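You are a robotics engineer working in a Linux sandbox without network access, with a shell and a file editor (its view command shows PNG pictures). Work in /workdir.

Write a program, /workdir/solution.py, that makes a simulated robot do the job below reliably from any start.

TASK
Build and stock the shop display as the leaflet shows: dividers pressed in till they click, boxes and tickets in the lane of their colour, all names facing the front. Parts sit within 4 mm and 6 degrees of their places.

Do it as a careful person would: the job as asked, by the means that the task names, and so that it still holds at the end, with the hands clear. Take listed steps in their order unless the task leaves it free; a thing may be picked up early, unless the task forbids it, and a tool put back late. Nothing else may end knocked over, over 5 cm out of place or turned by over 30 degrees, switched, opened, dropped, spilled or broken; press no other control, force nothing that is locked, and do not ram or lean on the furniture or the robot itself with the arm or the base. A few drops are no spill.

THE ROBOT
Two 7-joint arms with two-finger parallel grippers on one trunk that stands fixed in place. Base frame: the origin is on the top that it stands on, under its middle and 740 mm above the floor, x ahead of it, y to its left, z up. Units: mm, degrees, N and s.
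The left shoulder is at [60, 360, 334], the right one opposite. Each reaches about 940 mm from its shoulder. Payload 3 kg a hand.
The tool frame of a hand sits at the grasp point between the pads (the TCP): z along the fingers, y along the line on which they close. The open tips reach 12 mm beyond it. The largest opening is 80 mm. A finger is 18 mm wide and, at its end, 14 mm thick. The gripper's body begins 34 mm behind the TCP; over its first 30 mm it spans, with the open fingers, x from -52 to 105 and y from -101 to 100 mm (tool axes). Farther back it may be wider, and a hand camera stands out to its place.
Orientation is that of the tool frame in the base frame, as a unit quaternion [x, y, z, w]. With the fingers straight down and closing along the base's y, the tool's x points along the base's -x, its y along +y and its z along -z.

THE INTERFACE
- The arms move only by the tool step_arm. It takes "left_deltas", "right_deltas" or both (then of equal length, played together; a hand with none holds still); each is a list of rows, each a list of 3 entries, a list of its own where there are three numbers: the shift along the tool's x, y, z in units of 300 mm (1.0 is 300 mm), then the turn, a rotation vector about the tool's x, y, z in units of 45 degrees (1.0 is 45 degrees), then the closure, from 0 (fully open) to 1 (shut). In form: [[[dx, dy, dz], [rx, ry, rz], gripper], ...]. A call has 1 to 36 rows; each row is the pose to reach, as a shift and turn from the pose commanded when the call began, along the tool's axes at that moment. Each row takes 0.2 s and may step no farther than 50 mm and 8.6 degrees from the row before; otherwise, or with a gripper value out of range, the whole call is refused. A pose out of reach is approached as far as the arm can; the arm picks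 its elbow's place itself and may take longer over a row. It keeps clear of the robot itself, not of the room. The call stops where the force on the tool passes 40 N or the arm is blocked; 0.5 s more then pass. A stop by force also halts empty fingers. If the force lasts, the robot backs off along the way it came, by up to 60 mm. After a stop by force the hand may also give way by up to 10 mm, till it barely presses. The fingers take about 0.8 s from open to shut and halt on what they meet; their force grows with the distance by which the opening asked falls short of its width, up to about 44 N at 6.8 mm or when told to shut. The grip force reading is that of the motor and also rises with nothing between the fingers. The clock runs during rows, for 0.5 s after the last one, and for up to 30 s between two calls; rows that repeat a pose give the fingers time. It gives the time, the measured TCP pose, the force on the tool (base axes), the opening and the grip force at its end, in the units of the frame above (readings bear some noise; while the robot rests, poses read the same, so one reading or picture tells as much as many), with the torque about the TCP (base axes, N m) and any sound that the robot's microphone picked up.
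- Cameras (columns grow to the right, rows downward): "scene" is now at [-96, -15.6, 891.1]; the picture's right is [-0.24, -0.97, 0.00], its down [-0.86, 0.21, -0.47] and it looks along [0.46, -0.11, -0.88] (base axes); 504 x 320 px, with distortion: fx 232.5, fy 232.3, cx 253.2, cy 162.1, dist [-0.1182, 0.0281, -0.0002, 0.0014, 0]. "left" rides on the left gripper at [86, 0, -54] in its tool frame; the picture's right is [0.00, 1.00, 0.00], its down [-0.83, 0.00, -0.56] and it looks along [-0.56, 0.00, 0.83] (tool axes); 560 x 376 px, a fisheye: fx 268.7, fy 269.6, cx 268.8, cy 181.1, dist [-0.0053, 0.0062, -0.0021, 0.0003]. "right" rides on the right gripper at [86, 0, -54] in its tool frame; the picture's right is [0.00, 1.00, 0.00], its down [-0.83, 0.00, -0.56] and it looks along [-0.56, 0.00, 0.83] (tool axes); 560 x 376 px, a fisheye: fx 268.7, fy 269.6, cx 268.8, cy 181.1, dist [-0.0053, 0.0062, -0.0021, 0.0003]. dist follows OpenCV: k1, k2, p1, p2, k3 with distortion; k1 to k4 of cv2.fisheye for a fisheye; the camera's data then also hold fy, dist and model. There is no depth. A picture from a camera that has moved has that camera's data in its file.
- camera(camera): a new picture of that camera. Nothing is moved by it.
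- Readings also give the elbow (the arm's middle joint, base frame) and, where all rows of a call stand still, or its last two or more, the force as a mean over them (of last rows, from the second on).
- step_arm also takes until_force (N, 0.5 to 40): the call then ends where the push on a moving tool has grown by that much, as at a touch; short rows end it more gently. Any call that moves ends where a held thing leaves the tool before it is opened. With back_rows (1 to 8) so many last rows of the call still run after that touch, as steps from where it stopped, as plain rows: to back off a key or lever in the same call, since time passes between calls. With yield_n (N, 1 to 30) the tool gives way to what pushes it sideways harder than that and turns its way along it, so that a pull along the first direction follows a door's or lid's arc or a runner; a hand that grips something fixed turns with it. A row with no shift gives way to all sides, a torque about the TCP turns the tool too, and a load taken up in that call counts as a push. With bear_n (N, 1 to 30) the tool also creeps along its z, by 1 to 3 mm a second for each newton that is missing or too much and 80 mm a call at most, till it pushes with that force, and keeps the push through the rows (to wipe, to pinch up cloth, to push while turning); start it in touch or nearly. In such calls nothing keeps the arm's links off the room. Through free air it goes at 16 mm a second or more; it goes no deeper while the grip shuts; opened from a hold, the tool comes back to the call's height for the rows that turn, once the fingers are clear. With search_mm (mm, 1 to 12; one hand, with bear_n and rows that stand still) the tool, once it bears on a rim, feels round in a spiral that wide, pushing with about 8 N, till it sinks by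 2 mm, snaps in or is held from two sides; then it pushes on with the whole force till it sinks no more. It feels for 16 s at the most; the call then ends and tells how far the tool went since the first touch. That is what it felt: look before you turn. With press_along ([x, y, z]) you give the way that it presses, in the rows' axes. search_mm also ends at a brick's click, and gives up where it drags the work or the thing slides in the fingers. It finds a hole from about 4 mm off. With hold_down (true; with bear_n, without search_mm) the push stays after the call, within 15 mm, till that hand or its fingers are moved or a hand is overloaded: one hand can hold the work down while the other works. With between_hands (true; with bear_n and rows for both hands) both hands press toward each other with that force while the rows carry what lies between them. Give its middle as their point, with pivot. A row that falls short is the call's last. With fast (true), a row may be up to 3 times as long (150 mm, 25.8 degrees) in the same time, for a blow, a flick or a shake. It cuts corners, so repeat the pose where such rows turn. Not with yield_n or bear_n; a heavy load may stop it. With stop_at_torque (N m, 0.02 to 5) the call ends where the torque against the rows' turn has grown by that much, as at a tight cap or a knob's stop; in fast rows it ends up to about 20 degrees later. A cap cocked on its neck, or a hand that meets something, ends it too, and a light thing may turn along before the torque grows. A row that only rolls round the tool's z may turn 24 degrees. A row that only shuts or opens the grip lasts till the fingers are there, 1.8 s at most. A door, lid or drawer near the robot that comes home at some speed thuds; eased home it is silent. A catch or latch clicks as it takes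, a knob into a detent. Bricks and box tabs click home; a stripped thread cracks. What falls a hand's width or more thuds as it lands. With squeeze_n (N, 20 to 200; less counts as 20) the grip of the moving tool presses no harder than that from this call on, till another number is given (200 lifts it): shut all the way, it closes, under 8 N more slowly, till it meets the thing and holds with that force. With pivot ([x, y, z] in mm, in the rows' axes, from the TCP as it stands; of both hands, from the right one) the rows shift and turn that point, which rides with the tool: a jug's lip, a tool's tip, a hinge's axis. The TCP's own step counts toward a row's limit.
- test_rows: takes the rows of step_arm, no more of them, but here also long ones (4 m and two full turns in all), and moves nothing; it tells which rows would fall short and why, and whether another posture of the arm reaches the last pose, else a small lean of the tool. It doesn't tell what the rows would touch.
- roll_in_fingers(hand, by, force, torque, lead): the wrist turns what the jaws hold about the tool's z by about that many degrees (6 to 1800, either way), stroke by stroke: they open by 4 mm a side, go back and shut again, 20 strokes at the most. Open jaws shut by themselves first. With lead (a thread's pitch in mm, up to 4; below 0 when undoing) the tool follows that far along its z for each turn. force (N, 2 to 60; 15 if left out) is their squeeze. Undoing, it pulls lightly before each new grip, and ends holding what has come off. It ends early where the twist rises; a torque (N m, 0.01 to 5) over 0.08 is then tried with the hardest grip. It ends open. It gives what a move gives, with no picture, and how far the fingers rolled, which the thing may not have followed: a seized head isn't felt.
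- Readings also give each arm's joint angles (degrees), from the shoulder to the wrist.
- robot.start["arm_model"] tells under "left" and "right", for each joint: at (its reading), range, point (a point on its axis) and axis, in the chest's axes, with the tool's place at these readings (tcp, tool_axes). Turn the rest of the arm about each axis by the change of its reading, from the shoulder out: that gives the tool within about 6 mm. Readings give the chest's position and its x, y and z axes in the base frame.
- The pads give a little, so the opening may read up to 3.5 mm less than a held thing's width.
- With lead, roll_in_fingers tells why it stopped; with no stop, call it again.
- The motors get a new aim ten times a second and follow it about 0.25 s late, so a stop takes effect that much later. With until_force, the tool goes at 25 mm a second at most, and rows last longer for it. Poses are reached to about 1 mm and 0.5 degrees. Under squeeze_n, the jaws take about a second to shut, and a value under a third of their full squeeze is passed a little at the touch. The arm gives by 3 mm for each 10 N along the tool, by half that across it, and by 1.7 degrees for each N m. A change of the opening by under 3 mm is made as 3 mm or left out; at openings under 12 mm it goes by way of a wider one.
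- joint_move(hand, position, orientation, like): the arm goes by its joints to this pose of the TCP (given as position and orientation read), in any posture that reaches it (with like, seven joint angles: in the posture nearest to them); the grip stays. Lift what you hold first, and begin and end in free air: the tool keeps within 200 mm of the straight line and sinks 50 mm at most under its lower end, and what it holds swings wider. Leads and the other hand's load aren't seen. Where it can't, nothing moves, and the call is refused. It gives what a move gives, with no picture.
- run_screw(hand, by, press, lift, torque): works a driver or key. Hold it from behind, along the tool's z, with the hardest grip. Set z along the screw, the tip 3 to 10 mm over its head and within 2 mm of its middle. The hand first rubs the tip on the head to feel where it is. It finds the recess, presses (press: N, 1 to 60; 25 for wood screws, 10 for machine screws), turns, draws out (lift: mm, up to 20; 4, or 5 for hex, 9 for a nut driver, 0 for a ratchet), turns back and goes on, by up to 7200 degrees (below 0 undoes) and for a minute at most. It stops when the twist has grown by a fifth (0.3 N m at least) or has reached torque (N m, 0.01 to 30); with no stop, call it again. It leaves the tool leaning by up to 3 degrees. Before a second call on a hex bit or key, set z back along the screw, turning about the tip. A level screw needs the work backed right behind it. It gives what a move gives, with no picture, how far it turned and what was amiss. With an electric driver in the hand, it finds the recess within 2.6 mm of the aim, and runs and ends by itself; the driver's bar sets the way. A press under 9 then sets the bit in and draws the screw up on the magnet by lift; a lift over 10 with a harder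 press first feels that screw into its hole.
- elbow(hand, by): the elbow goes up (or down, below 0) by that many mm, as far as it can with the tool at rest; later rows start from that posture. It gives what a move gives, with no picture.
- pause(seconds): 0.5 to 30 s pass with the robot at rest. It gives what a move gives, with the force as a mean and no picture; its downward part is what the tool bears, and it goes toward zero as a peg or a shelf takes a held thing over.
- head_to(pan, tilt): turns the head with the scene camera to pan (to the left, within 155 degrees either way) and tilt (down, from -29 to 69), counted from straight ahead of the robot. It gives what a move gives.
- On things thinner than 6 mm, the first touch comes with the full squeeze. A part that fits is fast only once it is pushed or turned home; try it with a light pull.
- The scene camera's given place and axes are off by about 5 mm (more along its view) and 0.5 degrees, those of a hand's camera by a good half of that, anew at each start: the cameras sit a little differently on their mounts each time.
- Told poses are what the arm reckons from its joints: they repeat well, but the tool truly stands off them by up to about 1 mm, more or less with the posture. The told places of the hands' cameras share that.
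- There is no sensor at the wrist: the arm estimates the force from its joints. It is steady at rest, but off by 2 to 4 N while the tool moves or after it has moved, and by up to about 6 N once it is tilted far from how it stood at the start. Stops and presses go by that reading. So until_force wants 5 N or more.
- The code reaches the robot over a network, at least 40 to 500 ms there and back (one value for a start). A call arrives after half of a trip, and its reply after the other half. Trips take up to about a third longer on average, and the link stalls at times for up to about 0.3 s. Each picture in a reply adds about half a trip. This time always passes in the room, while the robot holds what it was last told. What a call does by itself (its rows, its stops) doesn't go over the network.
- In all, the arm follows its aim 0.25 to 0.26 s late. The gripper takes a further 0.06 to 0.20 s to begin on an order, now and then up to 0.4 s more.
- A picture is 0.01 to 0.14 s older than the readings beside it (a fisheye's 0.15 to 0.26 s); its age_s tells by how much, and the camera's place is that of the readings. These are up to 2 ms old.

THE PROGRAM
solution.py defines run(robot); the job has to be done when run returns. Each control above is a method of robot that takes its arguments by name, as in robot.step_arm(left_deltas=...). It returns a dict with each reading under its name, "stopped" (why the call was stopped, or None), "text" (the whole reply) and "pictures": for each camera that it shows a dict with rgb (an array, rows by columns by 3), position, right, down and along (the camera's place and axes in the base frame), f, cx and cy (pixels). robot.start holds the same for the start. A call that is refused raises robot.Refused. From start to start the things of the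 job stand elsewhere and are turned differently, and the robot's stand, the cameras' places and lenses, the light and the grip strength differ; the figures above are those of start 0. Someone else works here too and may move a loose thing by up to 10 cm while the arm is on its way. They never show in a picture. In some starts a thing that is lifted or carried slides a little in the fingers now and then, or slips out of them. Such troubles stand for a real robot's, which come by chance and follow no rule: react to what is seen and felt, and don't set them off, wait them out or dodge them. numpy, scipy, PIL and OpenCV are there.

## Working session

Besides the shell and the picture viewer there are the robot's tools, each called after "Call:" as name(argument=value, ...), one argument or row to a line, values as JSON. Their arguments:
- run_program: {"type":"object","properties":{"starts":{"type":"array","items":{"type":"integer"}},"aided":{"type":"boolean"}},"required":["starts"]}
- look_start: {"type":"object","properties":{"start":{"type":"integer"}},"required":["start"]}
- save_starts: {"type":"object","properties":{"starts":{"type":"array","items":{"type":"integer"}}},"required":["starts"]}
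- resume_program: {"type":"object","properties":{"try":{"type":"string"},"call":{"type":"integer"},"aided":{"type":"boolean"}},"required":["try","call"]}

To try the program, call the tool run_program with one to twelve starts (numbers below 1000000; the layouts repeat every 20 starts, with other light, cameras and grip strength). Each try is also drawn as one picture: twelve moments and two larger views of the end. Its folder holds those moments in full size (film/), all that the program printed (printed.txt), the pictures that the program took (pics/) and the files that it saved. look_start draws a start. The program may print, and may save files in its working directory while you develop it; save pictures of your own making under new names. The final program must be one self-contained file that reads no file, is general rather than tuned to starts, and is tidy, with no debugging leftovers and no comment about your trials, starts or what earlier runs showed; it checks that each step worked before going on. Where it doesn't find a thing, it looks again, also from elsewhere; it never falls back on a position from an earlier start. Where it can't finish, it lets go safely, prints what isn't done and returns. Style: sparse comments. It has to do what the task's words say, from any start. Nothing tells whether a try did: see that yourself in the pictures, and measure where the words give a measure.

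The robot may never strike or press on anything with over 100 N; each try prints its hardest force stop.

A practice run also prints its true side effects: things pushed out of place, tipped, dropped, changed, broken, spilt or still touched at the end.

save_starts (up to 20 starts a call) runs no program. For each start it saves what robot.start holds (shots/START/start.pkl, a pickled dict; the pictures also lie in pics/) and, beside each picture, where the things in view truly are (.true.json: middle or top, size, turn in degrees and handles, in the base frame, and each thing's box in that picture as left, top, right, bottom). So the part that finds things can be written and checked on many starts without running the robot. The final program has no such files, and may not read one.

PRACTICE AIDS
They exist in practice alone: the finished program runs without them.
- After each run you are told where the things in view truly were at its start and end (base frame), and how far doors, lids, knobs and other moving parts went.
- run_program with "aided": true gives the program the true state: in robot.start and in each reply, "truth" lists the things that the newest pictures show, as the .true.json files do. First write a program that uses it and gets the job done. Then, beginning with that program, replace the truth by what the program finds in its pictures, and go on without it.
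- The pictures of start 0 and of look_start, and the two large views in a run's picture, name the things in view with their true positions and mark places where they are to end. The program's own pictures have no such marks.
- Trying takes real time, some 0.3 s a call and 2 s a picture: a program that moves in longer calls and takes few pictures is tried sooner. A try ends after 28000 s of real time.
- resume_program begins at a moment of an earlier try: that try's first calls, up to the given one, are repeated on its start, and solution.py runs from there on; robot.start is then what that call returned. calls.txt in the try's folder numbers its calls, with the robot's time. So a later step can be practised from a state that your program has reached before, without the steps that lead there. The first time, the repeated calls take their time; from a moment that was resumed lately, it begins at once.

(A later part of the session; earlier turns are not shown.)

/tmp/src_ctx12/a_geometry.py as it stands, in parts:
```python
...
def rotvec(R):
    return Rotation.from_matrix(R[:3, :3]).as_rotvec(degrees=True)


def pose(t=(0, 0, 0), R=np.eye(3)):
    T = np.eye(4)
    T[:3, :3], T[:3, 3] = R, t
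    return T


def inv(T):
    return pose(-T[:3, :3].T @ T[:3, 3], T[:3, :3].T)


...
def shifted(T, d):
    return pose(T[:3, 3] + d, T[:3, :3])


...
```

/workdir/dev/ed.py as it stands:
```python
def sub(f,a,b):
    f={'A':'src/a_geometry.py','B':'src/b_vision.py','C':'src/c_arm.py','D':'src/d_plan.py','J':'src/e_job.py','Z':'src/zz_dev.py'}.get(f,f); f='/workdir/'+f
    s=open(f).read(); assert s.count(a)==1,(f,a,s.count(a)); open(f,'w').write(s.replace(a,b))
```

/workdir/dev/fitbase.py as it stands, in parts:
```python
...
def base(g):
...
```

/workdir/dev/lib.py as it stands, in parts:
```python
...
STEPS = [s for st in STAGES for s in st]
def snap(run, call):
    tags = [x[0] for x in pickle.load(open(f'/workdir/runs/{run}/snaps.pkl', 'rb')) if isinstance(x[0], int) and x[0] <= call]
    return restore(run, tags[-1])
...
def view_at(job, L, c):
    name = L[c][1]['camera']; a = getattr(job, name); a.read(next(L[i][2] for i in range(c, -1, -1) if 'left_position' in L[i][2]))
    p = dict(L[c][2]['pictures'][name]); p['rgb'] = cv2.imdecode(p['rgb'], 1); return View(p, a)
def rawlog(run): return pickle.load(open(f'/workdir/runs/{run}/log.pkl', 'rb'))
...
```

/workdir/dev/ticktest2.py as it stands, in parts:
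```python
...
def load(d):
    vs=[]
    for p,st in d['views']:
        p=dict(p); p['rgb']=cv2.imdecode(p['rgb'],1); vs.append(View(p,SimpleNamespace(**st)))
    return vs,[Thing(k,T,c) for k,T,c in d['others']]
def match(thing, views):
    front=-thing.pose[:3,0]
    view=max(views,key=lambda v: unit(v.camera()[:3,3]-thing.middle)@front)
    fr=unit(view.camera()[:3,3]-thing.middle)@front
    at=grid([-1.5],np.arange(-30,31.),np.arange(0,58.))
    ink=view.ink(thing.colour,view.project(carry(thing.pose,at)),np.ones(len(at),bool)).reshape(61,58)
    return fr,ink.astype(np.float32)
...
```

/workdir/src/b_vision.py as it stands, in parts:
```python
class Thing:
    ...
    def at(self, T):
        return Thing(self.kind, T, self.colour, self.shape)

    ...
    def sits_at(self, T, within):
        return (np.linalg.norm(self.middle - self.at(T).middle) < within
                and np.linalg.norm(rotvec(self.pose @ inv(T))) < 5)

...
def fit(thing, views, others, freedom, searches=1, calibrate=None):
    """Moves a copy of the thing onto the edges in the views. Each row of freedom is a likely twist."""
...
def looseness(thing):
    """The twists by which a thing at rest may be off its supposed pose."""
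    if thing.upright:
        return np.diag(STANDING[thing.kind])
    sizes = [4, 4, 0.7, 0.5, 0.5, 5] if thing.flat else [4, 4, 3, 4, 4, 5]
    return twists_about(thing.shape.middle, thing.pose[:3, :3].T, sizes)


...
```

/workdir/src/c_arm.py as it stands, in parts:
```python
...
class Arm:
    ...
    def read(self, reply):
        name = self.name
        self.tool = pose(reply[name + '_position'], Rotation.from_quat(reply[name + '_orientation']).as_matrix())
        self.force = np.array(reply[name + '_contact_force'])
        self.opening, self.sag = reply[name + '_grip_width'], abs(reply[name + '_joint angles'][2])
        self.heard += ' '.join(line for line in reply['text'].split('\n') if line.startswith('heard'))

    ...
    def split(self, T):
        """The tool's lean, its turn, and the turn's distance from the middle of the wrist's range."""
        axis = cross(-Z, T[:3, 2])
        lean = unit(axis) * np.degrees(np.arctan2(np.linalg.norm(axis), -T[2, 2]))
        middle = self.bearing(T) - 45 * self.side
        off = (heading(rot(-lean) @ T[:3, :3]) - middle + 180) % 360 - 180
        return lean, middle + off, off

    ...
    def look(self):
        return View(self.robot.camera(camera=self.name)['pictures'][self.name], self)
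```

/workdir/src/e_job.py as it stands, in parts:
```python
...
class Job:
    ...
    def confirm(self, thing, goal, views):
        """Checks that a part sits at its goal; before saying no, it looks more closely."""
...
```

```bash
cd /workdir && cat src/a_geometry.py; cat dev/conftest.py; cat dev/lib.py
```

```text
"""Builds and stocks the shop display: dividers, rail, boxes, back panel, tickets."""
from collections import Counter
from contextlib import suppress
from dataclasses import dataclass, replace
from functools import lru_cache
from itertools import islice, pairwise, product

import cv2
import numpy as np
from scipy.ndimage import binary_fill_holes, gaussian_filter1d
from scipy.spatial.transform import Rotation

X, Y, Z = np.eye(3)
DOWN = np.diag([-1.0, 1.0, -1.0])


class Trouble(Exception):
    """A step did not work; the caller looks again and retries."""


class Blocked(Trouble):
    """The arm cannot get there."""


class Misfit(Trouble):
    """A part does not fit where the base is thought to be."""


# ---------------------------------------------------------------- geometry

def rot(v):
    return cv2.Rodrigues(np.radians(np.asarray(v, float)))[0]


def rotvec(R):
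    return Rotation.from_matrix(R[:3, :3]).as_rotvec(degrees=True)


def pose(t=(0, 0, 0), R=np.eye(3)):
    T = np.eye(4)
    T[:3, :3], T[:3, 3] = R, t
    return T


def inv(T):
    return pose(-T[:3, :3].T @ T[:3, 3], T[:3, :3].T)


def carry(T, points):
    return np.asarray(points, float) @ T[:3, :3].T + T[:3, 3]


def shifted(T, d):
    return pose(T[:3, 3] + d, T[:3, :3])


def at_height(T, z):
    return shifted(T, Z * (z - T[2, 3]))


def backed(T, distance):
    return shifted(T, -distance * T[:3, 2])


def raised(tool, distance):
    """The tool, drawn up along the plane of its pads."""
    return shifted(tool, distance * unit(Z - tool[2, 1] * tool[:3, 1]))


def twist(v, about=np.zeros(3)):
    """Shift by v[:3] and turn by v[3:] about a point."""
    R = rot(v[3:])
    return pose(about + v[:3] - R @ about, R)


def unit(v):
    return v / (np.linalg.norm(v, axis=-1, keepdims=True) + 1e-9)


def cross(a, b):
    return np.array([a[1] * b[2] - a[2] * b[1], a[2] * b[0] - a[0] * b[2], a[0] * b[1] - a[1] * b[0]])


def angle(a, b):
    return np.degrees(np.arccos(np.clip(unit(a) @ unit(b), -1, 1)))


def heading(T):
    return np.degrees(np.arctan2(-T[0, 1], T[1, 1]))


def skew(T, frame):
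    """How far T is from standing square to the frame, whichever way round."""
    return (heading(T) - heading(frame) + 90) % 180 - 90


def grid(*axes):
    return np.stack(np.meshgrid(*axes, indexing='ij'), -1).reshape(-1, len(axes))


def spread(lo, hi, step):
    return np.linspace(lo, hi, max(2, int(np.ceil((hi - lo) / step)) + 1))


class Prism:
    """A convex, anticlockwise (x, z) outline drawn out along y."""

    def __init__(self, outline, y0, y1):
        y0, y1 = sorted((y0, y1))
        p = np.array(outline, float)
        n = len(p)
        self.corners = np.array([(x, y, z) for y in (y0, y1) for x, z in p])
        side = np.roll(p, -1, 0) - p
        self.normals = np.r_[unit(np.c_[side[:, 1], np.zeros(n), -side[:, 0]]), [-Y, Y]]
        self.offsets = np.r_[(self.normals[:n] * self.corners[:n]).sum(1), -y0, y1]
        self.edges = [e for i in range(n) for e in (
            (i, (i + 1) % n, i, n), (n + i, n + (i + 1) % n, i, n + 1), (i, n + i, i, (i - 1) % n))]


def block(x0, x1, y0, y1, z0, z1):
    (x0, x1), (z0, z1) = sorted((x0, x1)), sorted((z0, z1))
    return Prism([(x0, z0), (x1, z0), (x1, z1), (x0, z1)], y0, y1)


def drum(radius, y0, y1, middle=(0, 0)):
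    turns = np.arange(16) * np.pi / 8
    return Prism(radius * np.c_[np.cos(turns), np.sin(turns)] + middle, y0, y1)


class Shape:
    """A union of prisms, with sample points on its edges."""

    def __init__(self, prisms, step=None):
        self.prisms = prisms
        corners = np.concatenate([p.corners for p in prisms])
        self.lo, self.hi = corners.min(0), corners.max(0)
        self.middle, self.radius = (self.lo + self.hi) / 2, np.linalg.norm(self.hi - self.lo) / 2
        self.corners = grid(*zip(self.lo, self.hi))
        if step:
            self.sample_edges(step)

    def distance(self, points):
        return np.min([(points @ p.normals.T - p.offsets).max(-1) for p in self.prisms], 0)

    def sample_edges(self, step):
        rows = []
        for p in self.prisms:
            for a, b, f, g in p.edges:
                a, b = p.corners[a], p.corners[b]
                n = max(2, int(np.linalg.norm(b - a) / step))
                rows += [(a + (b - a) * (k + 0.5) / n, unit(b - a), p.normals[f], p.normals[g])
                         for k in range(n)]
        at, along, f, g = np.array(rows).transpose(1, 0, 2)
        t = (np.arange(24) + 0.5) * np.pi / 12
        ring = np.cos(t)[:, None, None] * f + np.sin(t)[:, None, None] * np.cross(along, f)
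        buried = (self.distance(at + 0.2 * ring) < 0).sum(0)
        keep = (buried != 12) & (buried < 24)
        self.at, self.along, self.faces = at[keep], along[keep], np.stack([f, g])[:, keep]
        self.convex = buried[keep] < 12

    def hides(self, eye, points):
        d = points - eye
        near = 1 - 0.4 / np.linalg.norm(d, axis=1)
        hidden = np.zeros(len(points), bool)
        if not (np.linalg.norm(np.cross(unit(d), self.middle - eye), axis=1) < self.radius).any():
            return hidden
        for p in self.prisms:
            rate = d @ p.normals.T + 1e-9
            t = (p.offsets - 0.05 - p.normals @ eye) / rate
            enter = np.where(rate < 0, t, -np.inf).max(1)
            leave = np.where(rate > 0, t, np.inf).min(1)
            hidden |= (enter < leave) & (enter < near) & (leave > 0)
        return hidden


# The kit. A part's x runs to its back, y to the left, z up from its foot.
LANES = {'teal': 54.0, 'orange': 0.0, 'purple': -54.0}
SLOTS = (81.0, 27.0, -27.0, -81.0)
KIT = {('panel', 'panel'): 1, **{('box', c): 2 for c in LANES}, **{('ticket', c): 1 for c in LANES},
       ('divider', 'divider'): 4, ('rail', 'rail'): 1}
BOARD = 9.0


def notched(height):
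    cuts = [-91] + [y + s * 2.5 for y in sorted(SLOTS) for s in (-1, 1)] + [91]
    return [block(-2, 2, -91, 91, 14.3, height)] + [
        block(-2, 2, a, b, 0, 14.3) for a, b in zip(cuts[::2], cuts[1::2])]


def lane(y):
    return [block(-39.2, -6.2, y - 23.6, y + 23.6, 9, 21), block(-6.2, 39.2, y - 24.5, y + 24.5, 9, 44.4),
            block(-6.2, 1.6, y - 21.6, y + 21.6, 44.4, 50)]


BASE = Shape(
    [block(-62, 62, -96, 96, 0, 9)] + [b for y in LANES.values() for b in lane(y)]
    + [block(-39.2, 39.2, s * 84.6, s * 91, 9, 21) for s in (1, -1)]
    + [block(s * 53, s * 58, y - 2.8, y + 2.8, 9, 17) for s in (1, -1) for y in SLOTS], 4)
LABEL = block(-133, -113, -82, 82, -1, 0)
DIVIDER = Shape(
    [Prism([(-39.5, 0), (39.5, 0), (39.5, 60), (34.6, 66), (-35.8, 41.8), (-39.5, 35.5)], -2, 2),
     block(-44.5, -39.5, -2, 2, 0, 14), block(39.5, 44.5, -2, 2, 0, 14),
     block(-52, -44.5, -2, 2, 0, 25.2), block(44.5, 52, -2, 2, 0, 38.5)], 2)
RAIL = Shape(notched(34) + [b for y in LANES.values() for b in (
    block(-9, -6, y - 23.5, y + 23.5, 0, 14), block(-6, -2, y - 23.5, y + 23.5, 0, 3))], 2.5)
FRAMED_RAIL = Shape(RAIL.prisms + [block(x, x + 3, -95, 95, 0, 4) for x in (-13, 3)]
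                    + [block(-10, 3, y, y + 3, 0, 4) for y in (-95, 92)], 2.5)
PANEL = Shape(notched(152), 3)
BOX = Shape([block(-12.75, 12.75, -22.75, 22.75, 0, 71.8)], 2)
TICKET = Shape([block(-1.5, 1.5, -20, 20, 0, 38)], 1.5)
SHAPES = {
    'base': BASE, 'divider': DIVIDER, 'rail': RAIL, 'panel': PANEL, 'box': BOX, 'ticket': TICKET,
    'divider holder': Shape([block(a * 22, a * 38, b * 3, b * 7.4, 0, 14) for a in (1, -1) for b in (1, -1)], 2),
    'ticket holder': Shape([block(a * 2.4, a * 6.5, -18.6, 18.6, 0, 11.7) for a in (1, -1)], 1.5),
    'panel holder': Shape([block(a * 3, a * 8, b * 46, b * 64, 0, 14) for a in (1, -1) for b in (1, -1)], 2),
    # The kit's board and the shop's furniture, seen from the base.
    'board': Shape([block(-140, 140, -400, 400, -9, -1)], 10),
    'furniture': Shape([Prism([(149, -9), (400, -9), (400, 265), (349, 265)], 60, 600),
                        drum(59, -640, -50, (310, 78)), block(243, 380, -75, -5, -9, -4),
                        Prism([(248, -9), (372, -9), (328, 98), (292, 98)], -55, -25),
                        block(-400, 600, -700, -640, -9, 900)], 15),
    'column': Shape([drum(106, 0, 480)], 40),
    'unseen': Shape([block(-150, 150, 140, 440, 0, 75), block(-150, 150, -440, -140, 0, 70),
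                     block(85, 130, -440, -165, 0, 155)], 20),
    'pole': Shape([block(-60, 65, -60, 60, 0, 900)], 20)}

# The hand, in the tool's frame.
BODY = [(-19, 19, 101, -64, -34), (-25, 25, 101, -100, -64), (-52, -19, 25, -82, -42), (74, 105, 16, -86, -47),
        (25, 74, 8, -98, -68), (-45, 45, 45, -220, -100)]
MOUNT = pose((86.2, 0, -54.5), np.array([[0, -0.8269, -0.5624], [1, 0, 0], [0, -0.5624, 0.8269]]))


def fingers(opening, grow=0.0):
    return [block(-x - grow, x + grow, s * (opening / 2 + y0 - grow), s * (opening / 2 + y1 + grow),
                  z0 - grow, z1 + grow)
            for s in (1, -1) for x, y0, y1, z0, z1 in (
                (9, 0, 14, -6, 12), (10, 6, 21, -14, -6), (10.5, 8, 27, -34, -14))]


@lru_cache(None)
def hand(opening):
    body = [block(x0 - 3, x1 + 3, -y - 3, y + 3, z0, z1 + 3) for x0, x1, y, z0, z1 in BODY]
    return Shape(body + fingers(opening), 6)


def hand_turn(yaw, tilt=0.0):
    """Fingers down, turned by yaw; a positive tilt lifts the camera's side."""
    return rot(Z * yaw) @ rot(Y * tilt) @ DOWN


def fingertip(R, way):
    """From the TCP to the point of the shut fingertips that leads along that way."""
    return R @ (9 * np.clip(20 * R[:, 0] @ way, -1, 1), 0, 12)


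def aimed(target, yaw, down, distance):
    """The tool pose whose camera looks at the target."""
    R = hand_turn(yaw, down - 55.8)
    return pose(np.asarray(target) - R @ (distance * MOUNT[:3, 2] + MOUNT[:3, 3]), R)

import sys,re,os; sys.path.insert(0,'/workdir/dev')
from lib import *
R={}
for d in sorted(glob.glob('/workdir/runs/04[0134]*'))[int(sys.argv[1])::2][:8]:
    run=d.split('/')[-1]
    notes=open(d+'/notes.txt').read().split('\n'); L=rawlog(run); step=None; last=None
    for l in notes:
        if m:=re.match(r'\[\d+\] STEP (\(.*\)) \d',l): step=eval(m[1]); last=None
        m=re.match(r'\[(\d+)\] confirm',l)
        if not m or step[0]=='ticket' or last: continue
        c=int(m[1]); last=c; job=snap(run,c); b=job.bench; v=view_at(job,L,c)
        others=[b.base]+[t for t in b.things if t.placed]
        kind,col,place=step; goal=b.base.pose@pose(place); me=Thing(kind,goal,col)
        tests=[('there',me,others),('high6',me.at(shifted(goal,-6*Z)),others),('high12',me.at(shifted(goal,-12*Z)),others),('high20',me.at(shifted(goal,-20*Z)),others)]
        nxt=[s for s in STEPS if s[0]==kind and s not in job.done and s!=step and s[2][0]==place[0]]
        if nxt: tests.append(('absent',Thing(kind,b.base.pose@pose(nxt[0][2]),nxt[0][1]),others+[me]))
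        for name,t,o in tests:
            s=fit(t,[v],o,looseness(t)/2,1)
            R.setdefault((kind+str(place[2] if kind=='box' else ''),name),[]).append((s.quality,np.linalg.norm(s.middle-t.middle),s.quality>.35 and s.sits_at(t.pose,3),s.evidence))
pickle.dump(R,open(f'/tmp/ct{sys.argv[1]}.pkl','wb'))
import glob, pickle, sys, time
import numpy as np, cv2
for _f in sorted(glob.glob('/workdir/src/[a-y]_*.py')):
    exec(compile(open(_f).read(), _f, 'exec'), globals())
np.set_printoptions(precision=2, suppress=True, linewidth=160)
def loadlog(d):
    L = pickle.load(open(d + '/log.pkl', 'rb'))
    for n, k, r in L[1:]:
        for p in r['pictures'].values(): p['rgb'] = cv2.imdecode(p['rgb'], 1)
    return L
class FakeRobot:
    Refused = RuntimeError
    def __init__(s, L): s.start = L[0][2]
def views_of(L, arms=None):
    arms = arms or {n: Arm(FakeRobot(L), n) for n in ('left', 'right')}
    out = {'left': [], 'right': [], 'scene': []}
    for i, (n, k, r) in enumerate(L[1:], 1):
        if 'left_position' in r:
            for a in arms.values(): a.read(r)
        if n == 'camera':
            c = k['camera']; v = View(r['pictures'][c], arms.get(c)); v.call = i; out[c].append(v)
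    return arms, out
KIND = {'rail': 'rail', 'panel': 'panel', 'box': 'box', 'ticket': 'ticket', 'divider': 'divider'}
def truths(r):
    out = []
    for t in r['truth']:
        k = t['name'].split()[-1]
        if k not in KIND: continue
        S = dict(rail=RAIL, panel=PANEL, box=BOX, ticket=TICKET, divider=DIVIDER)[k]
        R = rot(Z * (t['yaw'] + 90))
        out.append((k, t['name'].split()[0] if k in ('box', 'ticket') else k, S, pose(np.array(t['centre']) - R @ S.middle, R), t))
    return out
def true_base(r):
    t = [t for t in r['truth'] if t['name'] == 'teal price ticket'][0]['centre']
    return pose((t[0] + 100, t[1] - 260, 9.))
def save(name, ims, cols=1):
    h = max(i.shape[0] for i in ims); w = max(i.shape[1] for i in ims)
    W = np.zeros((h * ((len(ims) + cols - 1) // cols), w * cols, 3), np.uint8)
    for k, i in enumerate(ims):
        if i.ndim == 2: i = np.dstack([i] * 3)
        W[h * (k // cols):h * (k // cols) + i.shape[0], w * (k % cols):w * (k % cols) + i.shape[1]] = i
    cv2.imwrite(name, W[..., ::-1])
def overlay(v, items, sc=3, gamma=1., pad=15, crop=True):
    im = cv2.resize((255 * (v.rgb / 255.) ** gamma).astype(np.uint8), None, fx=sc, fy=sc, interpolation=cv2.INTER_CUBIC)
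    Q = []
    for S, T in items:
        eye = carry(inv(T), v.camera()[:3, 3]); k = ~S.hides(eye, S.at)
        q = np.round((v.project(carry(T, S.at[k])) + .5) * sc - .5).astype(int)
        q = q[(q[:, 0] >= 0) & (q[:, 1] >= 0) & (q[:, 0] < im.shape[1]) & (q[:, 1] < im.shape[0])]
        im[q[:, 1], q[:, 0]] = (255, 255, 0); Q.append(q)
    Q = np.concatenate(Q)
    if crop and len(Q):
        lo = np.maximum(Q.min(0) - pad * sc, 0); hi = Q.max(0) + pad * sc; im = im[lo[1]:hi[1], lo[0]:hi[0]]
    return np.ascontiguousarray(im[::-1, ::-1] if v.arm else im)
SURVEYS = sorted(glob.glob('/workdir/runs/008_*') + glob.glob('/workdir/runs/009_*'))
def note(*a): print(*a)
def truth(t): return ''
def restore(run, k):
    src = open('/workdir/src/zz_dev.py').read(); a = src.index('def _restore'); g = dict(globals(), _pickle=pickle)
    exec(src[a:src.index('_install, _ready')], g)
    L = [pickle.load(open(f'/workdir/runs/{run}/log.pkl', 'rb'))[0]]
    if 'arm_model' not in L[0][2]: L = [(0, 0, pickle.load(open('/workdir/shots/0/start.pkl', 'rb')))]
    job = Job(FakeRobot(L)); g['_restore'](job, [x for x in pickle.load(open(f'/workdir/runs/{run}/snaps.pkl', 'rb')) if x[0] == k][0][2])
    return job
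from types import SimpleNamespace
def cases(who, runs=None):
    for f in sorted(glob.glob('/workdir/dev/data/*.pkl')):
        run = f.split('/')[-1][:-4]
        if runs and not any(r in run for r in runs): continue
        L = pickle.load(open(f'/workdir/runs/{run}/log.pkl', 'rb'))
        for c in pickle.load(open(f, 'rb')):
            if c['who'] != who: continue
            mk = lambda t: Thing(t[0], t[1], t[2], FRAMED_RAIL if t[3] else None)
            def view(call, st):
                p = dict(L[call][2]['pictures'][st['name']]); p['rgb'] = cv2.imdecode(p['rgb'], 1); return View(p, SimpleNamespace(**st))
            th = mk(c['thing']); tr = [x for x in L[c['views'][-1][0]][2].get('truth', []) if x['name'].endswith(th.kind)]
            tr = min(tr, key=lambda x: np.linalg.norm(th.middle - x['centre'])) if tr else None
            yield SimpleNamespace(run=run, call=c['call'], thing=th, others=[mk(o) for o in c['others']], hold=c['hold'], truth=tr,
                                  get=lambda c=c, view=view: [view(*v) for v in c['views']])
STEPS = [s for st in STAGES for s in st]
def snap(run, call):
    tags = [x[0] for x in pickle.load(open(f'/workdir/runs/{run}/snaps.pkl', 'rb')) if isinstance(x[0], int) and x[0] <= call]
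    return restore(run, tags[-1])
def blockers(b, shape, T, without=()):
    out = []
    for t in b.fixed + b.furniture + b.holders + b.others(*without):
        d = min(t.distance(carry(T, shape.at)).min(), shape.distance(carry(inv(T) @ t.pose, t.shape.at)).min())
        if d < 3: out.append(f'{t}:{d:.0f}')
    z = carry(T, shape.at)[:, 2].min()
    return out + [f'table:{z:.0f}'] * bool(z < 2)
def why(job, t, only=lambda g: True):
    for n, g in enumerate(GRIPS[t.kind]):
        tool = t.pose @ g.pose
        if abs(tool[2, 1]) < .75 and tool[2, 2] < -.25 and only(g):
            print(n, g.pose[:3, 3].round(), 'w', g.width, 'lean', round(angle(tool[:3, 2], -Z)), ''.join(a.name[0] for a in job.arms if a.reaches(tool)), blockers(job.bench, hand(g.width + 10), tool, [t]))
def view_at(job, L, c):
    name = L[c][1]['camera']; a = getattr(job, name); a.read(next(L[i][2] for i in range(c, -1, -1) if 'left_position' in L[i][2]))
    p = dict(L[c][2]['pictures'][name]); p['rgb'] = cv2.imdecode(p['rgb'], 1); return View(p, a)
def rawlog(run): return pickle.load(open(f'/workdir/runs/{run}/log.pkl', 'rb'))
_restore0 = restore
def restore(run, k):
    job = _restore0(run, k)
    for t in job.bench.things: t.plain = max(t.plain, 0.0)
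    return job
```

```bash
cd /workdir && cat > /tmp/e1.py <<'EOF'
import sys; sys.path.insert(0,'dev')
from ed import sub
sub('B', """    def sits_at(self, T, within):
        return (np.linalg.norm(self.middle - self.at(T).middle) < within
                and np.linalg.norm(rotvec(self.pose @ inv(T))) < 5)
""", """    def sits_at(self, T):
        return (np.linalg.norm(self.middle - self.at(T).middle) < (4.5 if self.kind == 'ticket' else 3.5)
                and np.linalg.norm(rotvec(self.pose @ inv(T))) < 5)
""")
sub('J', "seen.sits_at(goal, 3)):", "seen.sits_at(goal)):")
sub('J', "seen.sits_at(goal, NEAR[thing.kind])", "seen.sits_at(goal)")
sub('J', """                home = next((t for t in things if t.sits_at(goal, 4.5 if kind == 'ticket' else 3.5)
                             and kind != 'divider'), None)
""", """                home = next((t for t in things if t.sits_at(goal) and kind != 'divider'), None)
""")
sub('J', "seen.sits_at(goal, 4)):", "seen.sits_at(goal)):")
sub('J', """            self.confirm(thing, goal, [self.look(arm)])
            thing.placed = True
""", """            self.confirm(thing, goal, [self.look(arm)])
""")
EOF
python /tmp/e1.py; grep -n "sits_at" src/*.py; cat src/c_arm.py
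cat > dev/insptest.py <<'EOF'
import sys,re,os; sys.path.insert(0,'/workdir/dev')
from lib import *
def note(*a): pass
R={}
for d in sorted(glob.glob('/workdir/runs/04[0134]*'))[int(sys.argv[1])::2][:7]:
    run=d.split('/')[-1]
    notes=open(d+'/notes.txt').read().split('\n'); L=rawlog(run)
    cs=[int(m[1]) for l in notes if (m:=re.match(r'\[(\d+)\] inspect',l))]
    if not cs: continue
    c=cs[0]; job=snap(run,c); b=job.bench
    cams=[i for i in range(c,0,-1) if L[i][0]=='camera'][:3]
    views=[view_at(job,L,i) for i in cams]
    parts=[Thing(k,b.base.pose@pose(p),col) for k,col,p in STEPS]
    for me,step in zip(parts,STEPS):
        if me.kind not in ('box','panel','rail'): continue
        others=[b.base]+[t for t in parts if t is not me]
        for name,dz in (('there',0),('high6',6),('high12',12),('high20',20)):
            t=me.at(shifted(me.pose,-dz*Z))
            s=fit(t,views,others,looseness(t)/2,1)
            R.setdefault((me.kind+str(step[2][2] if me.kind=='box' else ''),name),[]).append((s.quality,np.linalg.norm(s.middle-t.middle),s.quality>.35 and s.sits_at(t.pose),s.evidence,s.seen))
pickle.dump(R,open(f'/tmp/it{sys.argv[1]}.pkl','wb'))
EOF
python dev/insptest.py 0 & python dev/insptest.py 1; wait
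python - <<'EOF'
import pickle,numpy as np
np.set_printoptions(precision=2,suppress=True,linewidth=200)
A,B=(pickle.load(open(f'/tmp/it{k}.pkl','rb')) for k in (0,1))
for k in A:
    a=np.array(A[k]+B[k],float); print(k,len(a),'pass',a[:,2].mean().round(2),'q',np.percentile(a[:,0],[0,10,50,90,100]),'ev',np.percentile(a[:,3],[0,10,50,90,100]).round(),'seen',a[:,4].min().round())
EOF
```

```text
src/b_vision.py:32:    def sits_at(self, T):
src/e_job.py:544:                if searches == 1 and not (seen.quality > 0.35 and seen.sits_at(goal)):
src/e_job.py:548:        thing.placed = seen.quality > 0.35 and seen.sits_at(goal)
src/e_job.py:589:                home = next((t for t in things if t.sits_at(goal) and kind != 'divider'), None)
src/e_job.py:620:            if seen.seen > 30 and not (seen.quality > 0.35 and seen.sits_at(goal)):


# ---------------------------------------------------------------- arms

UPPER_ARM, FOREARM, FLANGE = 327, 393, 207


class Arm:
    def __init__(self, robot, name):
        self.robot, self.name = robot, name
        self.side = 1 if name == 'left' else -1
        self.shoulder = np.array([60.0, 360 * self.side, 334])
        self.home = self.aloft(135 if name == 'left' else 0)
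        self.limit = -215 if name == 'left' else -360
        self.mount_error, self.wood, self.base = np.eye(4), None, None
        self.load, self.hold, self.width, self.origin = None, None, 0, None
        self.heard = ''
        self.read(robot.start)
        self.aim = self.tool
        self.asked = min(self.opening, 80.0)

    def read(self, reply):
        name = self.name
        self.tool = pose(reply[name + '_position'], Rotation.from_quat(reply[name + '_orientation']).as_matrix())
        self.force = np.array(reply[name + '_contact_force'])
        self.opening, self.sag = reply[name + '_grip_width'], abs(reply[name + '_joint angles'][2])
        self.heard += ' '.join(line for line in reply['text'].split('\n') if line.startswith('heard'))

    def bearing(self, T):
        x, y, _ = backed(T, FLANGE)[:3, 3] - self.shoulder
        return np.degrees(np.arctan2(y, x))

    def split(self, T):
        """The tool's lean, its turn, and the turn's distance from the middle of the wrist's range."""
        axis = cross(-Z, T[:3, 2])
        lean = unit(axis) * np.degrees(np.arctan2(np.linalg.norm(axis), -T[2, 2]))
        middle = self.bearing(T) - 45 * self.side
        off = (heading(rot(-lean) @ T[:3, :3]) - middle + 180) % 360 - 180
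        return lean, middle + off, off

    def stretch(self, T):
        flange = backed(T, FLANGE)[:3, 3] - self.shoulder
        out = unit(flange * (1, 1, 0))
        return np.linalg.norm(flange - 88 * unit(out - (out @ T[:3, 2]) * T[:3, 2]))

    def roll(self, T):
        """How far the last joint is from the middle of its range, with the elbow straight up."""
        flange = backed(T, FLANGE)[:3, 3] - self.shoulder
        hinge = unit(cross(Z, flange))
        for _ in range(3):
            wrist = flange - 88 * cross(T[:3, 2], hinge)
            far = np.clip(np.linalg.norm(wrist), 100, 715)
            dip = 12 + np.degrees(np.arccos((far ** 2 + FOREARM ** 2 - UPPER_ARM ** 2) / (2 * far * FOREARM)))
            hinge = unit(cross(rot(dip * unit(cross(Z, wrist))) @ wrist, T[:3, 2]))
        rough = self.split(T)[2]
        roll = np.degrees(np.arctan2(-hinge @ T[:3, 0], hinge @ T[:3, 1])) + 45 * self.side
        return max(abs(rough), abs(rough + (roll - rough + 180) % 360 - 180))

    def reaches(self, T):
        return (T[2, 2] < -0.25 and T[1, 3] * self.side > self.limit and 220 < self.stretch(T) < 705
                and self.roll(T) < 155)

    def strain(self, T):
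        return max(0, self.roll(T) - 125) / 20 + self.stretch(T) / 400

    def outward(self, T):
        """The pose, moved away from the shoulder if the elbow cannot fold that far."""
        for _ in range(30):
            if self.stretch(T) > 220:
                break
            T = shifted(T, 6 * unit((T[:3, 3] - self.shoulder) * (1, 1, 0)))
        return T

    def aloft(self, bearing, off=0.0):
        """An upright pose at the shoulder's height, in that direction from it."""
        return pose(self.shoulder + rot(Z * bearing) @ (430, 0, -14), hand_turn(bearing - 45 * self.side + off))

    def above(self, T):
        """The pose aloft that is nearest to T and clear of the wall."""
        bearing = np.clip(self.bearing(T), -60 if self.side > 0 else -20, 60)
        return self.aloft(bearing, np.clip(self.split(T)[2], -140, 140))

    def line(self, A, B, step=35.0, turn=7.5):
        (lean0, yaw0, _), (lean1, yaw1, _) = self.split(A), self.split(B)
        d = B[:3, 3] - A[:3, 3]
        n = int(np.ceil(max(1, np.linalg.norm(d) / step,
                            np.hypot(np.linalg.norm(lean1 - lean0), yaw1 - yaw0) / turn)))
        return [pose(A[:3, 3] + d * t, rot(lean0 + (lean1 - lean0) * t) @ hand_turn(yaw0 + (yaw1 - yaw0) * t))
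                for t in np.arange(1, n + 1) / n]

    def through(self, goals, step=35.0, turn=7.5):
        return [T for A, B in pairwise([self.aim, *goals]) for T in self.line(A, B, step, turn)]

    def rows(self, path):
        back, rows, turn = inv(self.aim), [], np.zeros(3)
        for D in (back @ T for T in path):
            v = rotvec(D)
            turn = min(v, v - 360 * unit(v), key=lambda w: np.linalg.norm(w - turn))
            rows.append([list(D[:3, 3] / 300), list(turn / 45), float(1 - self.asked / 80)])
        return {self.name + '_deltas': rows}

    def manages(self, goals):
        """Asks the robot whether the arm gets through these poses."""
        path = self.through(goals, 200, 45)
        try:
            return 'short' not in self.robot.test_rows(**self.rows(path))['text']
        except self.robot.Refused:
            return False

    def play(self, path, touching=False, **options):
        """Runs through the poses; True if the guard on the force ended the move."""
        while path:
            back = inv(self.aim)
            n = next((k for k, T in enumerate(path[:36]) if np.linalg.norm(rotvec(back @ T)) > 165), 36)
            part, path = path[:n], path[n:]
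            reply = self.robot.step_arm(**self.rows(part), **options)
            self.read(reply)
            start, self.aim = self.aim, part[-1]
            miss = self.tool[:3, 3] - self.aim[:3, 3]
            lean = rotvec(self.tool @ inv(self.aim))
            if reply['stopped']:
                self.aim = self.tool
                if 'until_force' in options and 'the force on the tool' in reply['stopped']:
                    return True
                raise (Blocked if 'blocked' in reply['stopped'] else Trouble)(reply['stopped'].split(';')[0])
            if touching:
                if 'out of reach' in reply['text']:
                    self.aim = self.tool
                    break
                continue
            if np.linalg.norm(miss) > 5 or np.linalg.norm(lean) > 3:
                self.aim = self.tool
                raise Blocked(f'the {self.name} arm fell short')
            # Rows count from the commanded pose, which is only known through the readings.
            gain = min(1.0, 0.4 + np.linalg.norm(self.aim[:3, 3] - start[:3, 3]) / 300)
            self.aim = pose(self.aim[:3, 3] + gain * miss, rot(0.3 * lean) @ self.aim[:3, :3])
        return False

    def move(self, *goals, step=35.0, **options):
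        return self.play(self.through([T for goal in goals for T in (goal, goal)], step), **options)

    def swing(self, T):
        """Goes by the joints, into the posture with the elbow straight up."""
        if abs(self.bearing(T) - self.bearing(self.aim)) > 105:
            self.swing(self.aloft((self.bearing(T) + self.bearing(self.aim)) / 2))
        like = [-self.side * self.bearing(T), 0, 0, 140, 0, 45, self.side * self.split(T)[2] - 45]
        for _ in range(3):
            with suppress(self.robot.Refused):
                reply = self.robot.joint_move(hand=self.name, position=list(T[:3, 3]), like=like,
                                              orientation=list(Rotation.from_matrix(T[:3, :3]).as_quat()))
                break
        else:
            raise Blocked(f'the {self.name} arm cannot swing round')
        self.read(reply)
        self.aim = self.tool if reply['stopped'] else T
        if reply['stopped']:
            raise Blocked(reply['stopped'].split(';')[0])

    def grip(self, opening, **options):
        self.asked = opening
        self.play([self.aim] * 2, touching=True, **options)

    def holds(self):
        return self.opening > max(self.width - 4, 1.5)

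    def look(self):
        return View(self.robot.camera(camera=self.name)['pictures'][self.name], self)
('rail', 'there') 7 pass 1.0 q [0.71 0.71 0.75 0.78 0.8 ] ev [104. 105. 113. 142. 145.] seen 250.0
('rail', 'high6') 7 pass 1.0 q [0.38 0.45 0.52 0.67 0.72] ev [-2. 11. 22. 49. 65.] seen 117.0
('rail', 'high12') 7 pass 0.86 q [0.39 0.42 0.64 0.67 0.67] ev [-10.   2.  15.  54.  67.] seen 84.0
('rail', 'high20') 7 pass 1.0 q [0.4  0.42 0.54 0.62 0.66] ev [ 5.  8. 11. 14. 15.] seen 24.0
('box21', 'there') 21 pass 1.0 q [0.69 0.73 0.85 0.89 0.9 ] ev [ 96. 124. 137. 178. 192.] seen 161.0
('box21', 'high6') 21 pass 0.76 q [0.32 0.34 0.41 0.47 0.51] ev [-1. 11. 26. 42. 45.] seen 147.0
('box21', 'high12') 21 pass 0.43 q [0.24 0.32 0.41 0.51 0.55] ev [-11.  -5.  14.  36.  50.] seen 128.0
('box21', 'high20') 21 pass 0.62 q [0.3  0.32 0.39 0.43 0.46] ev [-10.  -9.   5.  17.  29.] seen 123.0
('box44.5', 'there') 21 pass 1.0 q [0.58 0.61 0.81 0.87 0.93] ev [ 54.  91. 120. 164. 212.] seen 147.0
('box44.5', 'high6') 21 pass 0.9 q [0.31 0.46 0.61 0.66 0.7 ] ev [12. 16. 51. 69. 72.] seen 132.0
('box44.5', 'high12') 21 pass 0.9 q [0.32 0.37 0.5  0.63 0.64] ev [-3.  9. 36. 50. 68.] seen 126.0
('box44.5', 'high20') 21 pass 0.81 q [0.3  0.4  0.45 0.53 0.56] ev [-10.  19.  41.  48.  63.] seen 117.0
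('panel', 'there') 7 pass 1.0 q [0.73 0.78 0.83 0.87 0.88] ev [ 90.  93. 129. 158. 174.] seen 217.0
('panel', 'high6') 7 pass 1.0 q [0.5  0.53 0.57 0.69 0.69] ev [29. 33. 38. 67. 71.] seen 212.0
('panel', 'high12') 7 pass 1.0 q [0.4  0.4  0.45 0.55 0.55] ev [ 8. 19. 61. 73. 80.] seen 212.0
('panel', 'high20') 7 pass 0.86 q [0.34 0.41 0.58 0.67 0.68] ev [ 9. 31. 54. 72. 81.] seen 227.0
```

```bash
cd /workdir && cat > /tmp/e2.py <<'EOF'
import sys; sys.path.insert(0,'dev')
from ed import sub
sub('B', '''def sift(found''', '''def refit(thing, goal, views, others):
    """The best fit at the goal or above it, where a part would be that has not gone in."""
    starts = (thing.at(shifted(goal, Z * rise)) for rise in (0, 7, 14, 21))
    return max((fit(start, views, others, looseness(start) / 2) for start in starts), key=lambda t: t.evidence)


def sift(found''')
EOF
python /tmp/e2.py
sed -i 's/s=fit(t,views,others,looseness(t)\/2,1)/s=refit(t,t.pose,views,others)/; s/\[:7\]/[:12]/' dev/insptest.py
sed -i 's/s=fit(t,\[v\],o,looseness(t)\/2,1)/s=refit(t,t.pose,[v],o)/; s/s.sits_at(t.pose,3),s.evidence/s.sits_at(t.pose),s.evidence,s.seen/' dev/conftest.py
cat > /tmp/show.py <<'EOF'
import pickle,sys,numpy as np
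np.set_printoptions(precision=2,suppress=True,linewidth=200)
A,B=(pickle.load(open(f'/tmp/{sys.argv[1]}{k}.pkl','rb')) for k in (0,1))
for k in A:
    a=np.array(A[k]+B.get(k,[]),float); print(k,len(a),'pass',a[:,2].mean().round(2),'q',np.percentile(a[:,0],[0,10,50,90,100]),'ev',np.percentile(a[:,3],[0,10,50,90,100]).round(),'seen',a[:,4].min().round())
EOF
ls -d runs/04*; time (python dev/insptest.py 0 & python dev/insptest.py 1; wait); python /tmp/show.py it
```

```text
runs/040_start184
runs/040_start185
runs/040_start188
runs/040_start190
runs/040_start191
runs/040_start194
runs/041_start181
runs/041_start182
runs/041_start187
runs/041_start195
runs/041_start197
runs/041_start210
runs/042_start222
runs/042_start237
runs/043_start223
runs/043_start224
runs/043_start225
runs/043_start226
runs/043_start227
runs/043_start228
runs/044_start229
runs/044_start230
runs/044_start231
runs/044_start232
runs/044_start233
runs/044_start234
('rail', 'there') 15 pass 0.93 q [0.71 0.71 0.77 0.8  0.84] ev [104. 106. 115. 137. 145.] seen 239.0
('rail', 'high6') 15 pass 0.0 q [0.67 0.69 0.76 0.8  0.84] ev [ 99. 108. 118. 138. 140.] seen 248.0
('rail', 'high12') 15 pass 0.0 q [0.55 0.61 0.71 0.78 0.83] ev [ 95. 109. 117. 133. 138.] seen 238.0
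('rail', 'high20') 15 pass 0.0 q [0.68 0.71 0.76 0.82 0.85] ev [ 99. 108. 118. 137. 140.] seen 195.0
('box21', 'there') 45 pass 1.0 q [0.66 0.74 0.85 0.89 0.9 ] ev [ 96. 119. 140. 177. 192.] seen 157.0
('box21', 'high6') 45 pass 0.0 q [0.72 0.78 0.85 0.89 0.91] ev [ 99. 123. 145. 179. 195.] seen 156.0
('box21', 'high12') 45 pass 0.0 q [0.74 0.79 0.85 0.89 0.9 ] ev [108. 119. 143. 181. 192.] seen 156.0
('box21', 'high20') 45 pass 0.0 q [0.72 0.78 0.85 0.89 0.91] ev [ 99. 123. 145. 179. 195.] seen 156.0
('box44.5', 'there') 45 pass 1.0 q [0.49 0.64 0.83 0.89 0.94] ev [ 54.  86. 123. 163. 212.] seen 147.0
('box44.5', 'high6') 45 pass 0.0 q [0.52 0.69 0.84 0.91 0.95] ev [ 84.  94. 132. 172. 218.] seen 146.0
('box44.5', 'high12') 45 pass 0.0 q [0.52 0.72 0.87 0.92 0.95] ev [ 94. 108. 137. 176. 218.] seen 147.0
('box44.5', 'high20') 45 pass 0.0 q [0.52 0.69 0.84 0.91 0.95] ev [ 84.  94. 132. 172. 218.] seen 146.0
('panel', 'there') 15 pass 0.87 q [0.59 0.68 0.85 0.88 0.92] ev [ 78.  95. 114. 160. 174.] seen 214.0
('panel', 'high6') 15 pass 0.0 q [0.69 0.82 0.86 0.9  0.93] ev [ 79.  97. 134. 168. 189.] seen 214.0
('panel', 'high12') 15 pass 0.0 q [0.79 0.81 0.85 0.9  0.91] ev [ 85.  95. 134. 167. 197.] seen 215.0
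('panel', 'high20') 15 pass 0.0 q [0.81 0.84 0.86 0.9  0.93] ev [ 79.  97. 134. 168. 189.] seen 214.0
real	3m6.675s
user	5m58.208s
sys	0m0.957s
```

```bash
cd /workdir && time (python dev/conftest.py 0 & python dev/conftest.py 1; wait); python /tmp/show.py ct
```

```text
('divider', 'there') 64 pass 0.42 q [0.68 0.82 0.89 0.93 0.94] ev [ 35.  45.  54.  86. 105.] seen 58.0
('divider', 'high6') 64 pass 0.0 q [0.79 0.83 0.9  0.93 0.95] ev [ 35.  46.  56.  96. 108.] seen 59.0
('divider', 'high12') 64 pass 0.0 q [0.7  0.85 0.91 0.94 0.95] ev [ 30.  43.  56.  89. 112.] seen 50.0
('divider', 'high20') 64 pass 0.0 q [0.44 0.74 0.9  0.94 0.95] ev [ 20.  36.  55.  71. 108.] seen 48.0
('divider', 'absent') 48 pass 0.0 q [0.07 0.12 0.16 0.26 0.32] ev [-36. -27. -17.  -8.   2.] seen 60.0
('rail', 'there') 16 pass 0.81 q [0.3  0.54 0.74 0.81 0.82] ev [ 50.  69.  97. 109. 117.] seen 120.0
('rail', 'high6') 16 pass 0.0 q [0.29 0.57 0.73 0.82 0.83] ev [ 47.  65.  94. 109. 119.] seen 120.0
('rail', 'high12') 16 pass 0.0 q [0.35 0.56 0.73 0.82 0.83] ev [ 48.  60.  90. 111. 120.] seen 125.0
('rail', 'high20') 16 pass 0.0 q [0.34 0.61 0.78 0.82 0.83] ev [ 47.  60.  91. 109. 119.] seen 120.0
('box21', 'there') 45 pass 0.71 q [0.55 0.62 0.7  0.83 0.87] ev [20. 22. 32. 41. 45.] seen 47.0
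('box21', 'high6') 45 pass 0.0 q [0.59 0.66 0.78 0.89 0.93] ev [18. 28. 38. 52. 58.] seen 47.0
('box21', 'high12') 45 pass 0.0 q [0.62 0.71 0.82 0.92 0.94] ev [25. 27. 46. 57. 61.] seen 48.0
('box21', 'high20') 45 pass 0.0 q [0.54 0.62 0.78 0.89 0.93] ev [12. 22. 38. 52. 58.] seen 47.0
('box21', 'absent') 30 pass 0.1 q [0.   0.   0.21 0.64 0.78] ev [-14. -11.  11.  21.  30.] seen 53.0
('box44.5', 'there') 45 pass 0.69 q [0.54 0.58 0.74 0.9  0.92] ev [23. 26. 37. 49. 67.] seen 48.0
('box44.5', 'high6') 45 pass 0.02 q [0.59 0.66 0.8  0.91 0.93] ev [22. 29. 42. 61. 70.] seen 49.0
('box44.5', 'high12') 45 pass 0.0 q [0.62 0.7  0.82 0.89 0.92] ev [25. 33. 43. 62. 69.] seen 54.0
('box44.5', 'high20') 45 pass 0.0 q [0.45 0.62 0.8  0.91 0.93] ev [13. 28. 42. 61. 70.] seen 49.0
('box44.5', 'absent') 30 pass 0.07 q [0.   0.   0.35 0.57 0.64] ev [-20.  -9.  11.  19.  26.] seen 66.0
('panel', 'there') 15 pass 0.07 q [0.75 0.86 0.92 0.93 0.93] ev [52. 59. 68. 69. 74.] seen 65.0
('panel', 'high6') 15 pass 0.0 q [0.75 0.86 0.91 0.93 0.96] ev [53. 61. 68. 69. 74.] seen 66.0
('panel', 'high12') 15 pass 0.0 q [0.82 0.87 0.91 0.94 0.96] ev [47. 62. 67. 70. 73.] seen 65.0
('panel', 'high20') 15 pass 0.0 q [0.76 0.78 0.86 0.93 0.96] ev [40. 49. 58. 68. 74.] seen 62.0
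real	1m33.221s
user	2m52.537s
sys	0m2.092s
```

```bash
cd /workdir && cat > /tmp/e2.py <<'EOF'
import sys; sys.path.insert(0,'dev')
from ed import sub
sub('B', '''    """The best fit at the goal or above it, where a part would be that has not gone in."""
    starts = (thing.at(shifted(goal, Z * rise)) for rise in (0, 7, 14, 21))
    return max((fit(start, views, others, looseness(start) / 2) for start in starts), key=lambda t: t.evidence)
''', '''    """The fit at the goal, or a clearly better one above it, where a part would be that has not gone in."""
    starts = (thing.at(shifted(goal, Z * rise)) for rise in (0, 7, 14, 21))
    seated, *proud = (fit(start, views, others, looseness(start) / 2) for start in starts)
    best = max(proud, key=lambda t: t.evidence)
    return best if best.evidence > 1.25 * seated.evidence + 15 else seated
''')
EOF
python /tmp/e2.py
time (python dev/insptest.py 0 & python dev/insptest.py 1; wait); python /tmp/show.py it;  (python dev/conftest.py 0 & python dev/conftest.py 1; wait); python /tmp/show.py ct
```

```text
('rail', 'there') 15 pass 1.0 q [0.71 0.71 0.77 0.82 0.84] ev [104. 106. 115. 137. 145.] seen 195.0
('rail', 'high6') 15 pass 0.0 q [0.67 0.69 0.76 0.8  0.84] ev [ 99. 108. 118. 138. 140.] seen 248.0
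('rail', 'high12') 15 pass 0.0 q [0.55 0.61 0.71 0.78 0.83] ev [ 95. 109. 117. 133. 138.] seen 238.0
('rail', 'high20') 15 pass 0.0 q [0.68 0.71 0.76 0.82 0.85] ev [ 99. 108. 118. 137. 140.] seen 195.0
('box21', 'there') 45 pass 1.0 q [0.66 0.74 0.85 0.89 0.9 ] ev [ 96. 119. 140. 177. 192.] seen 157.0
('box21', 'high6') 45 pass 0.0 q [0.72 0.78 0.85 0.89 0.91] ev [ 99. 123. 145. 179. 195.] seen 156.0
('box21', 'high12') 45 pass 0.0 q [0.74 0.79 0.85 0.89 0.9 ] ev [108. 119. 143. 181. 192.] seen 156.0
('box21', 'high20') 45 pass 0.0 q [0.72 0.78 0.85 0.89 0.91] ev [ 99. 123. 145. 179. 195.] seen 156.0
('box44.5', 'there') 45 pass 1.0 q [0.49 0.64 0.83 0.89 0.94] ev [ 54.  86. 123. 163. 212.] seen 147.0
('box44.5', 'high6') 45 pass 0.0 q [0.52 0.69 0.84 0.91 0.95] ev [ 61.  94. 132. 172. 218.] seen 146.0
('box44.5', 'high12') 45 pass 0.0 q [0.52 0.72 0.87 0.92 0.95] ev [ 94. 108. 137. 176. 218.] seen 147.0
('box44.5', 'high20') 45 pass 0.0 q [0.52 0.69 0.84 0.91 0.95] ev [ 84.  94. 132. 172. 218.] seen 146.0
('panel', 'there') 15 pass 1.0 q [0.73 0.8  0.85 0.88 0.92] ev [ 78.  92. 114. 160. 174.] seen 214.0
('panel', 'high6') 15 pass 0.07 q [0.69 0.76 0.86 0.9  0.93] ev [ 70.  85. 134. 168. 189.] seen 205.0
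('panel', 'high12') 15 pass 0.07 q [0.51 0.81 0.85 0.9  0.91] ev [ 61.  92. 134. 167. 197.] seen 215.0
('panel', 'high20') 15 pass 0.2 q [0.6  0.65 0.86 0.9  0.93] ev [ 67.  77. 134. 168. 189.] seen 220.0
('divider', 'there') 64 pass 0.83 q [0.59 0.77 0.88 0.92 0.95] ev [ 21.  36.  54.  86. 104.] seen 50.0
('divider', 'high6') 64 pass 0.16 q [0.79 0.84 0.9  0.93 0.95] ev [ 18.  29.  55.  96. 108.] seen 27.0
('divider', 'high12') 64 pass 0.11 q [0.7  0.85 0.9  0.94 0.95] ev [ 17.  30.  56.  89. 112.] seen 29.0
('divider', 'high20') 64 pass 0.09 q [0.55 0.74 0.9  0.94 0.95] ev [ 20.  29.  55.  71. 108.] seen 9.0
('divider', 'absent') 48 pass 0.0 q [0.07 0.12 0.16 0.26 0.32] ev [-36. -27. -17.  -8.   2.] seen 60.0
('rail', 'there') 16 pass 0.94 q [0.32 0.57 0.78 0.81 0.82] ev [ 49.  58.  96. 109. 117.] seen 120.0
('rail', 'high6') 16 pass 0.12 q [0.29 0.53 0.76 0.82 0.85] ev [ 47.  58.  94. 109. 119.] seen 8.0
('rail', 'high12') 16 pass 0.12 q [0.35 0.59 0.77 0.84 0.86] ev [ 48.  51.  90. 111. 120.] seen 99.0
('rail', 'high20') 16 pass 0.0 q [0.34 0.61 0.78 0.82 0.83] ev [ 47.  60.  91. 109. 119.] seen 120.0
('box21', 'there') 45 pass 0.93 q [0.47 0.57 0.69 0.84 0.87] ev [15. 20. 29. 41. 45.] seen 47.0
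('box21', 'high6') 45 pass 0.11 q [0.14 0.65 0.79 0.89 0.93] ev [12. 19. 38. 52. 58.] seen 33.0
('box21', 'high12') 45 pass 0.04 q [0.17 0.71 0.82 0.92 0.94] ev [ 9. 27. 46. 57. 61.] seen 30.0
('box21', 'high20') 45 pass 0.07 q [0.28 0.61 0.78 0.89 0.93] ev [ 4. 20. 38. 52. 58.] seen 13.0
('box21', 'absent') 30 pass 0.3 q [0.   0.   0.22 0.61 0.78] ev [-19. -14.   9.  17.  30.] seen 48.0
('box44.5', 'there') 45 pass 0.91 q [0.51 0.55 0.73 0.9  0.92] ev [17. 21. 37. 49. 67.] seen 48.0
('box44.5', 'high6') 45 pass 0.18 q [0.6  0.7  0.82 0.91 0.93] ev [11. 17. 42. 61. 70.] seen 38.0
('box44.5', 'high12') 45 pass 0.0 q [0.2  0.7  0.82 0.89 0.92] ev [ 9. 33. 43. 62. 69.] seen 3.0
('box44.5', 'high20') 45 pass 0.0 q [0.48 0.62 0.8  0.91 0.93] ev [ 7. 28. 42. 61. 70.] seen 49.0
('box44.5', 'absent') 30 pass 0.27 q [0.   0.   0.32 0.52 0.64] ev [-20.  -9.   6.  12.  26.] seen 60.0
('panel', 'there') 15 pass 1.0 q [0.73 0.74 0.84 0.92 0.94] ev [39. 45. 54. 67. 74.] seen 62.0
('panel', 'high6') 15 pass 0.07 q [0.86 0.86 0.91 0.93 0.96] ev [34. 61. 68. 69. 74.] seen 62.0
('panel', 'high12') 15 pass 0.07 q [0.84 0.87 0.91 0.94 0.96] ev [32. 62. 67. 70. 73.] seen 61.0
('panel', 'high20') 15 pass 0.27 q [0.81 0.84 0.89 0.93 0.96] ev [33. 33. 58. 68. 74.] seen 59.0
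real	3m14.027s
user	6m8.816s
sys	0m1.331s
```

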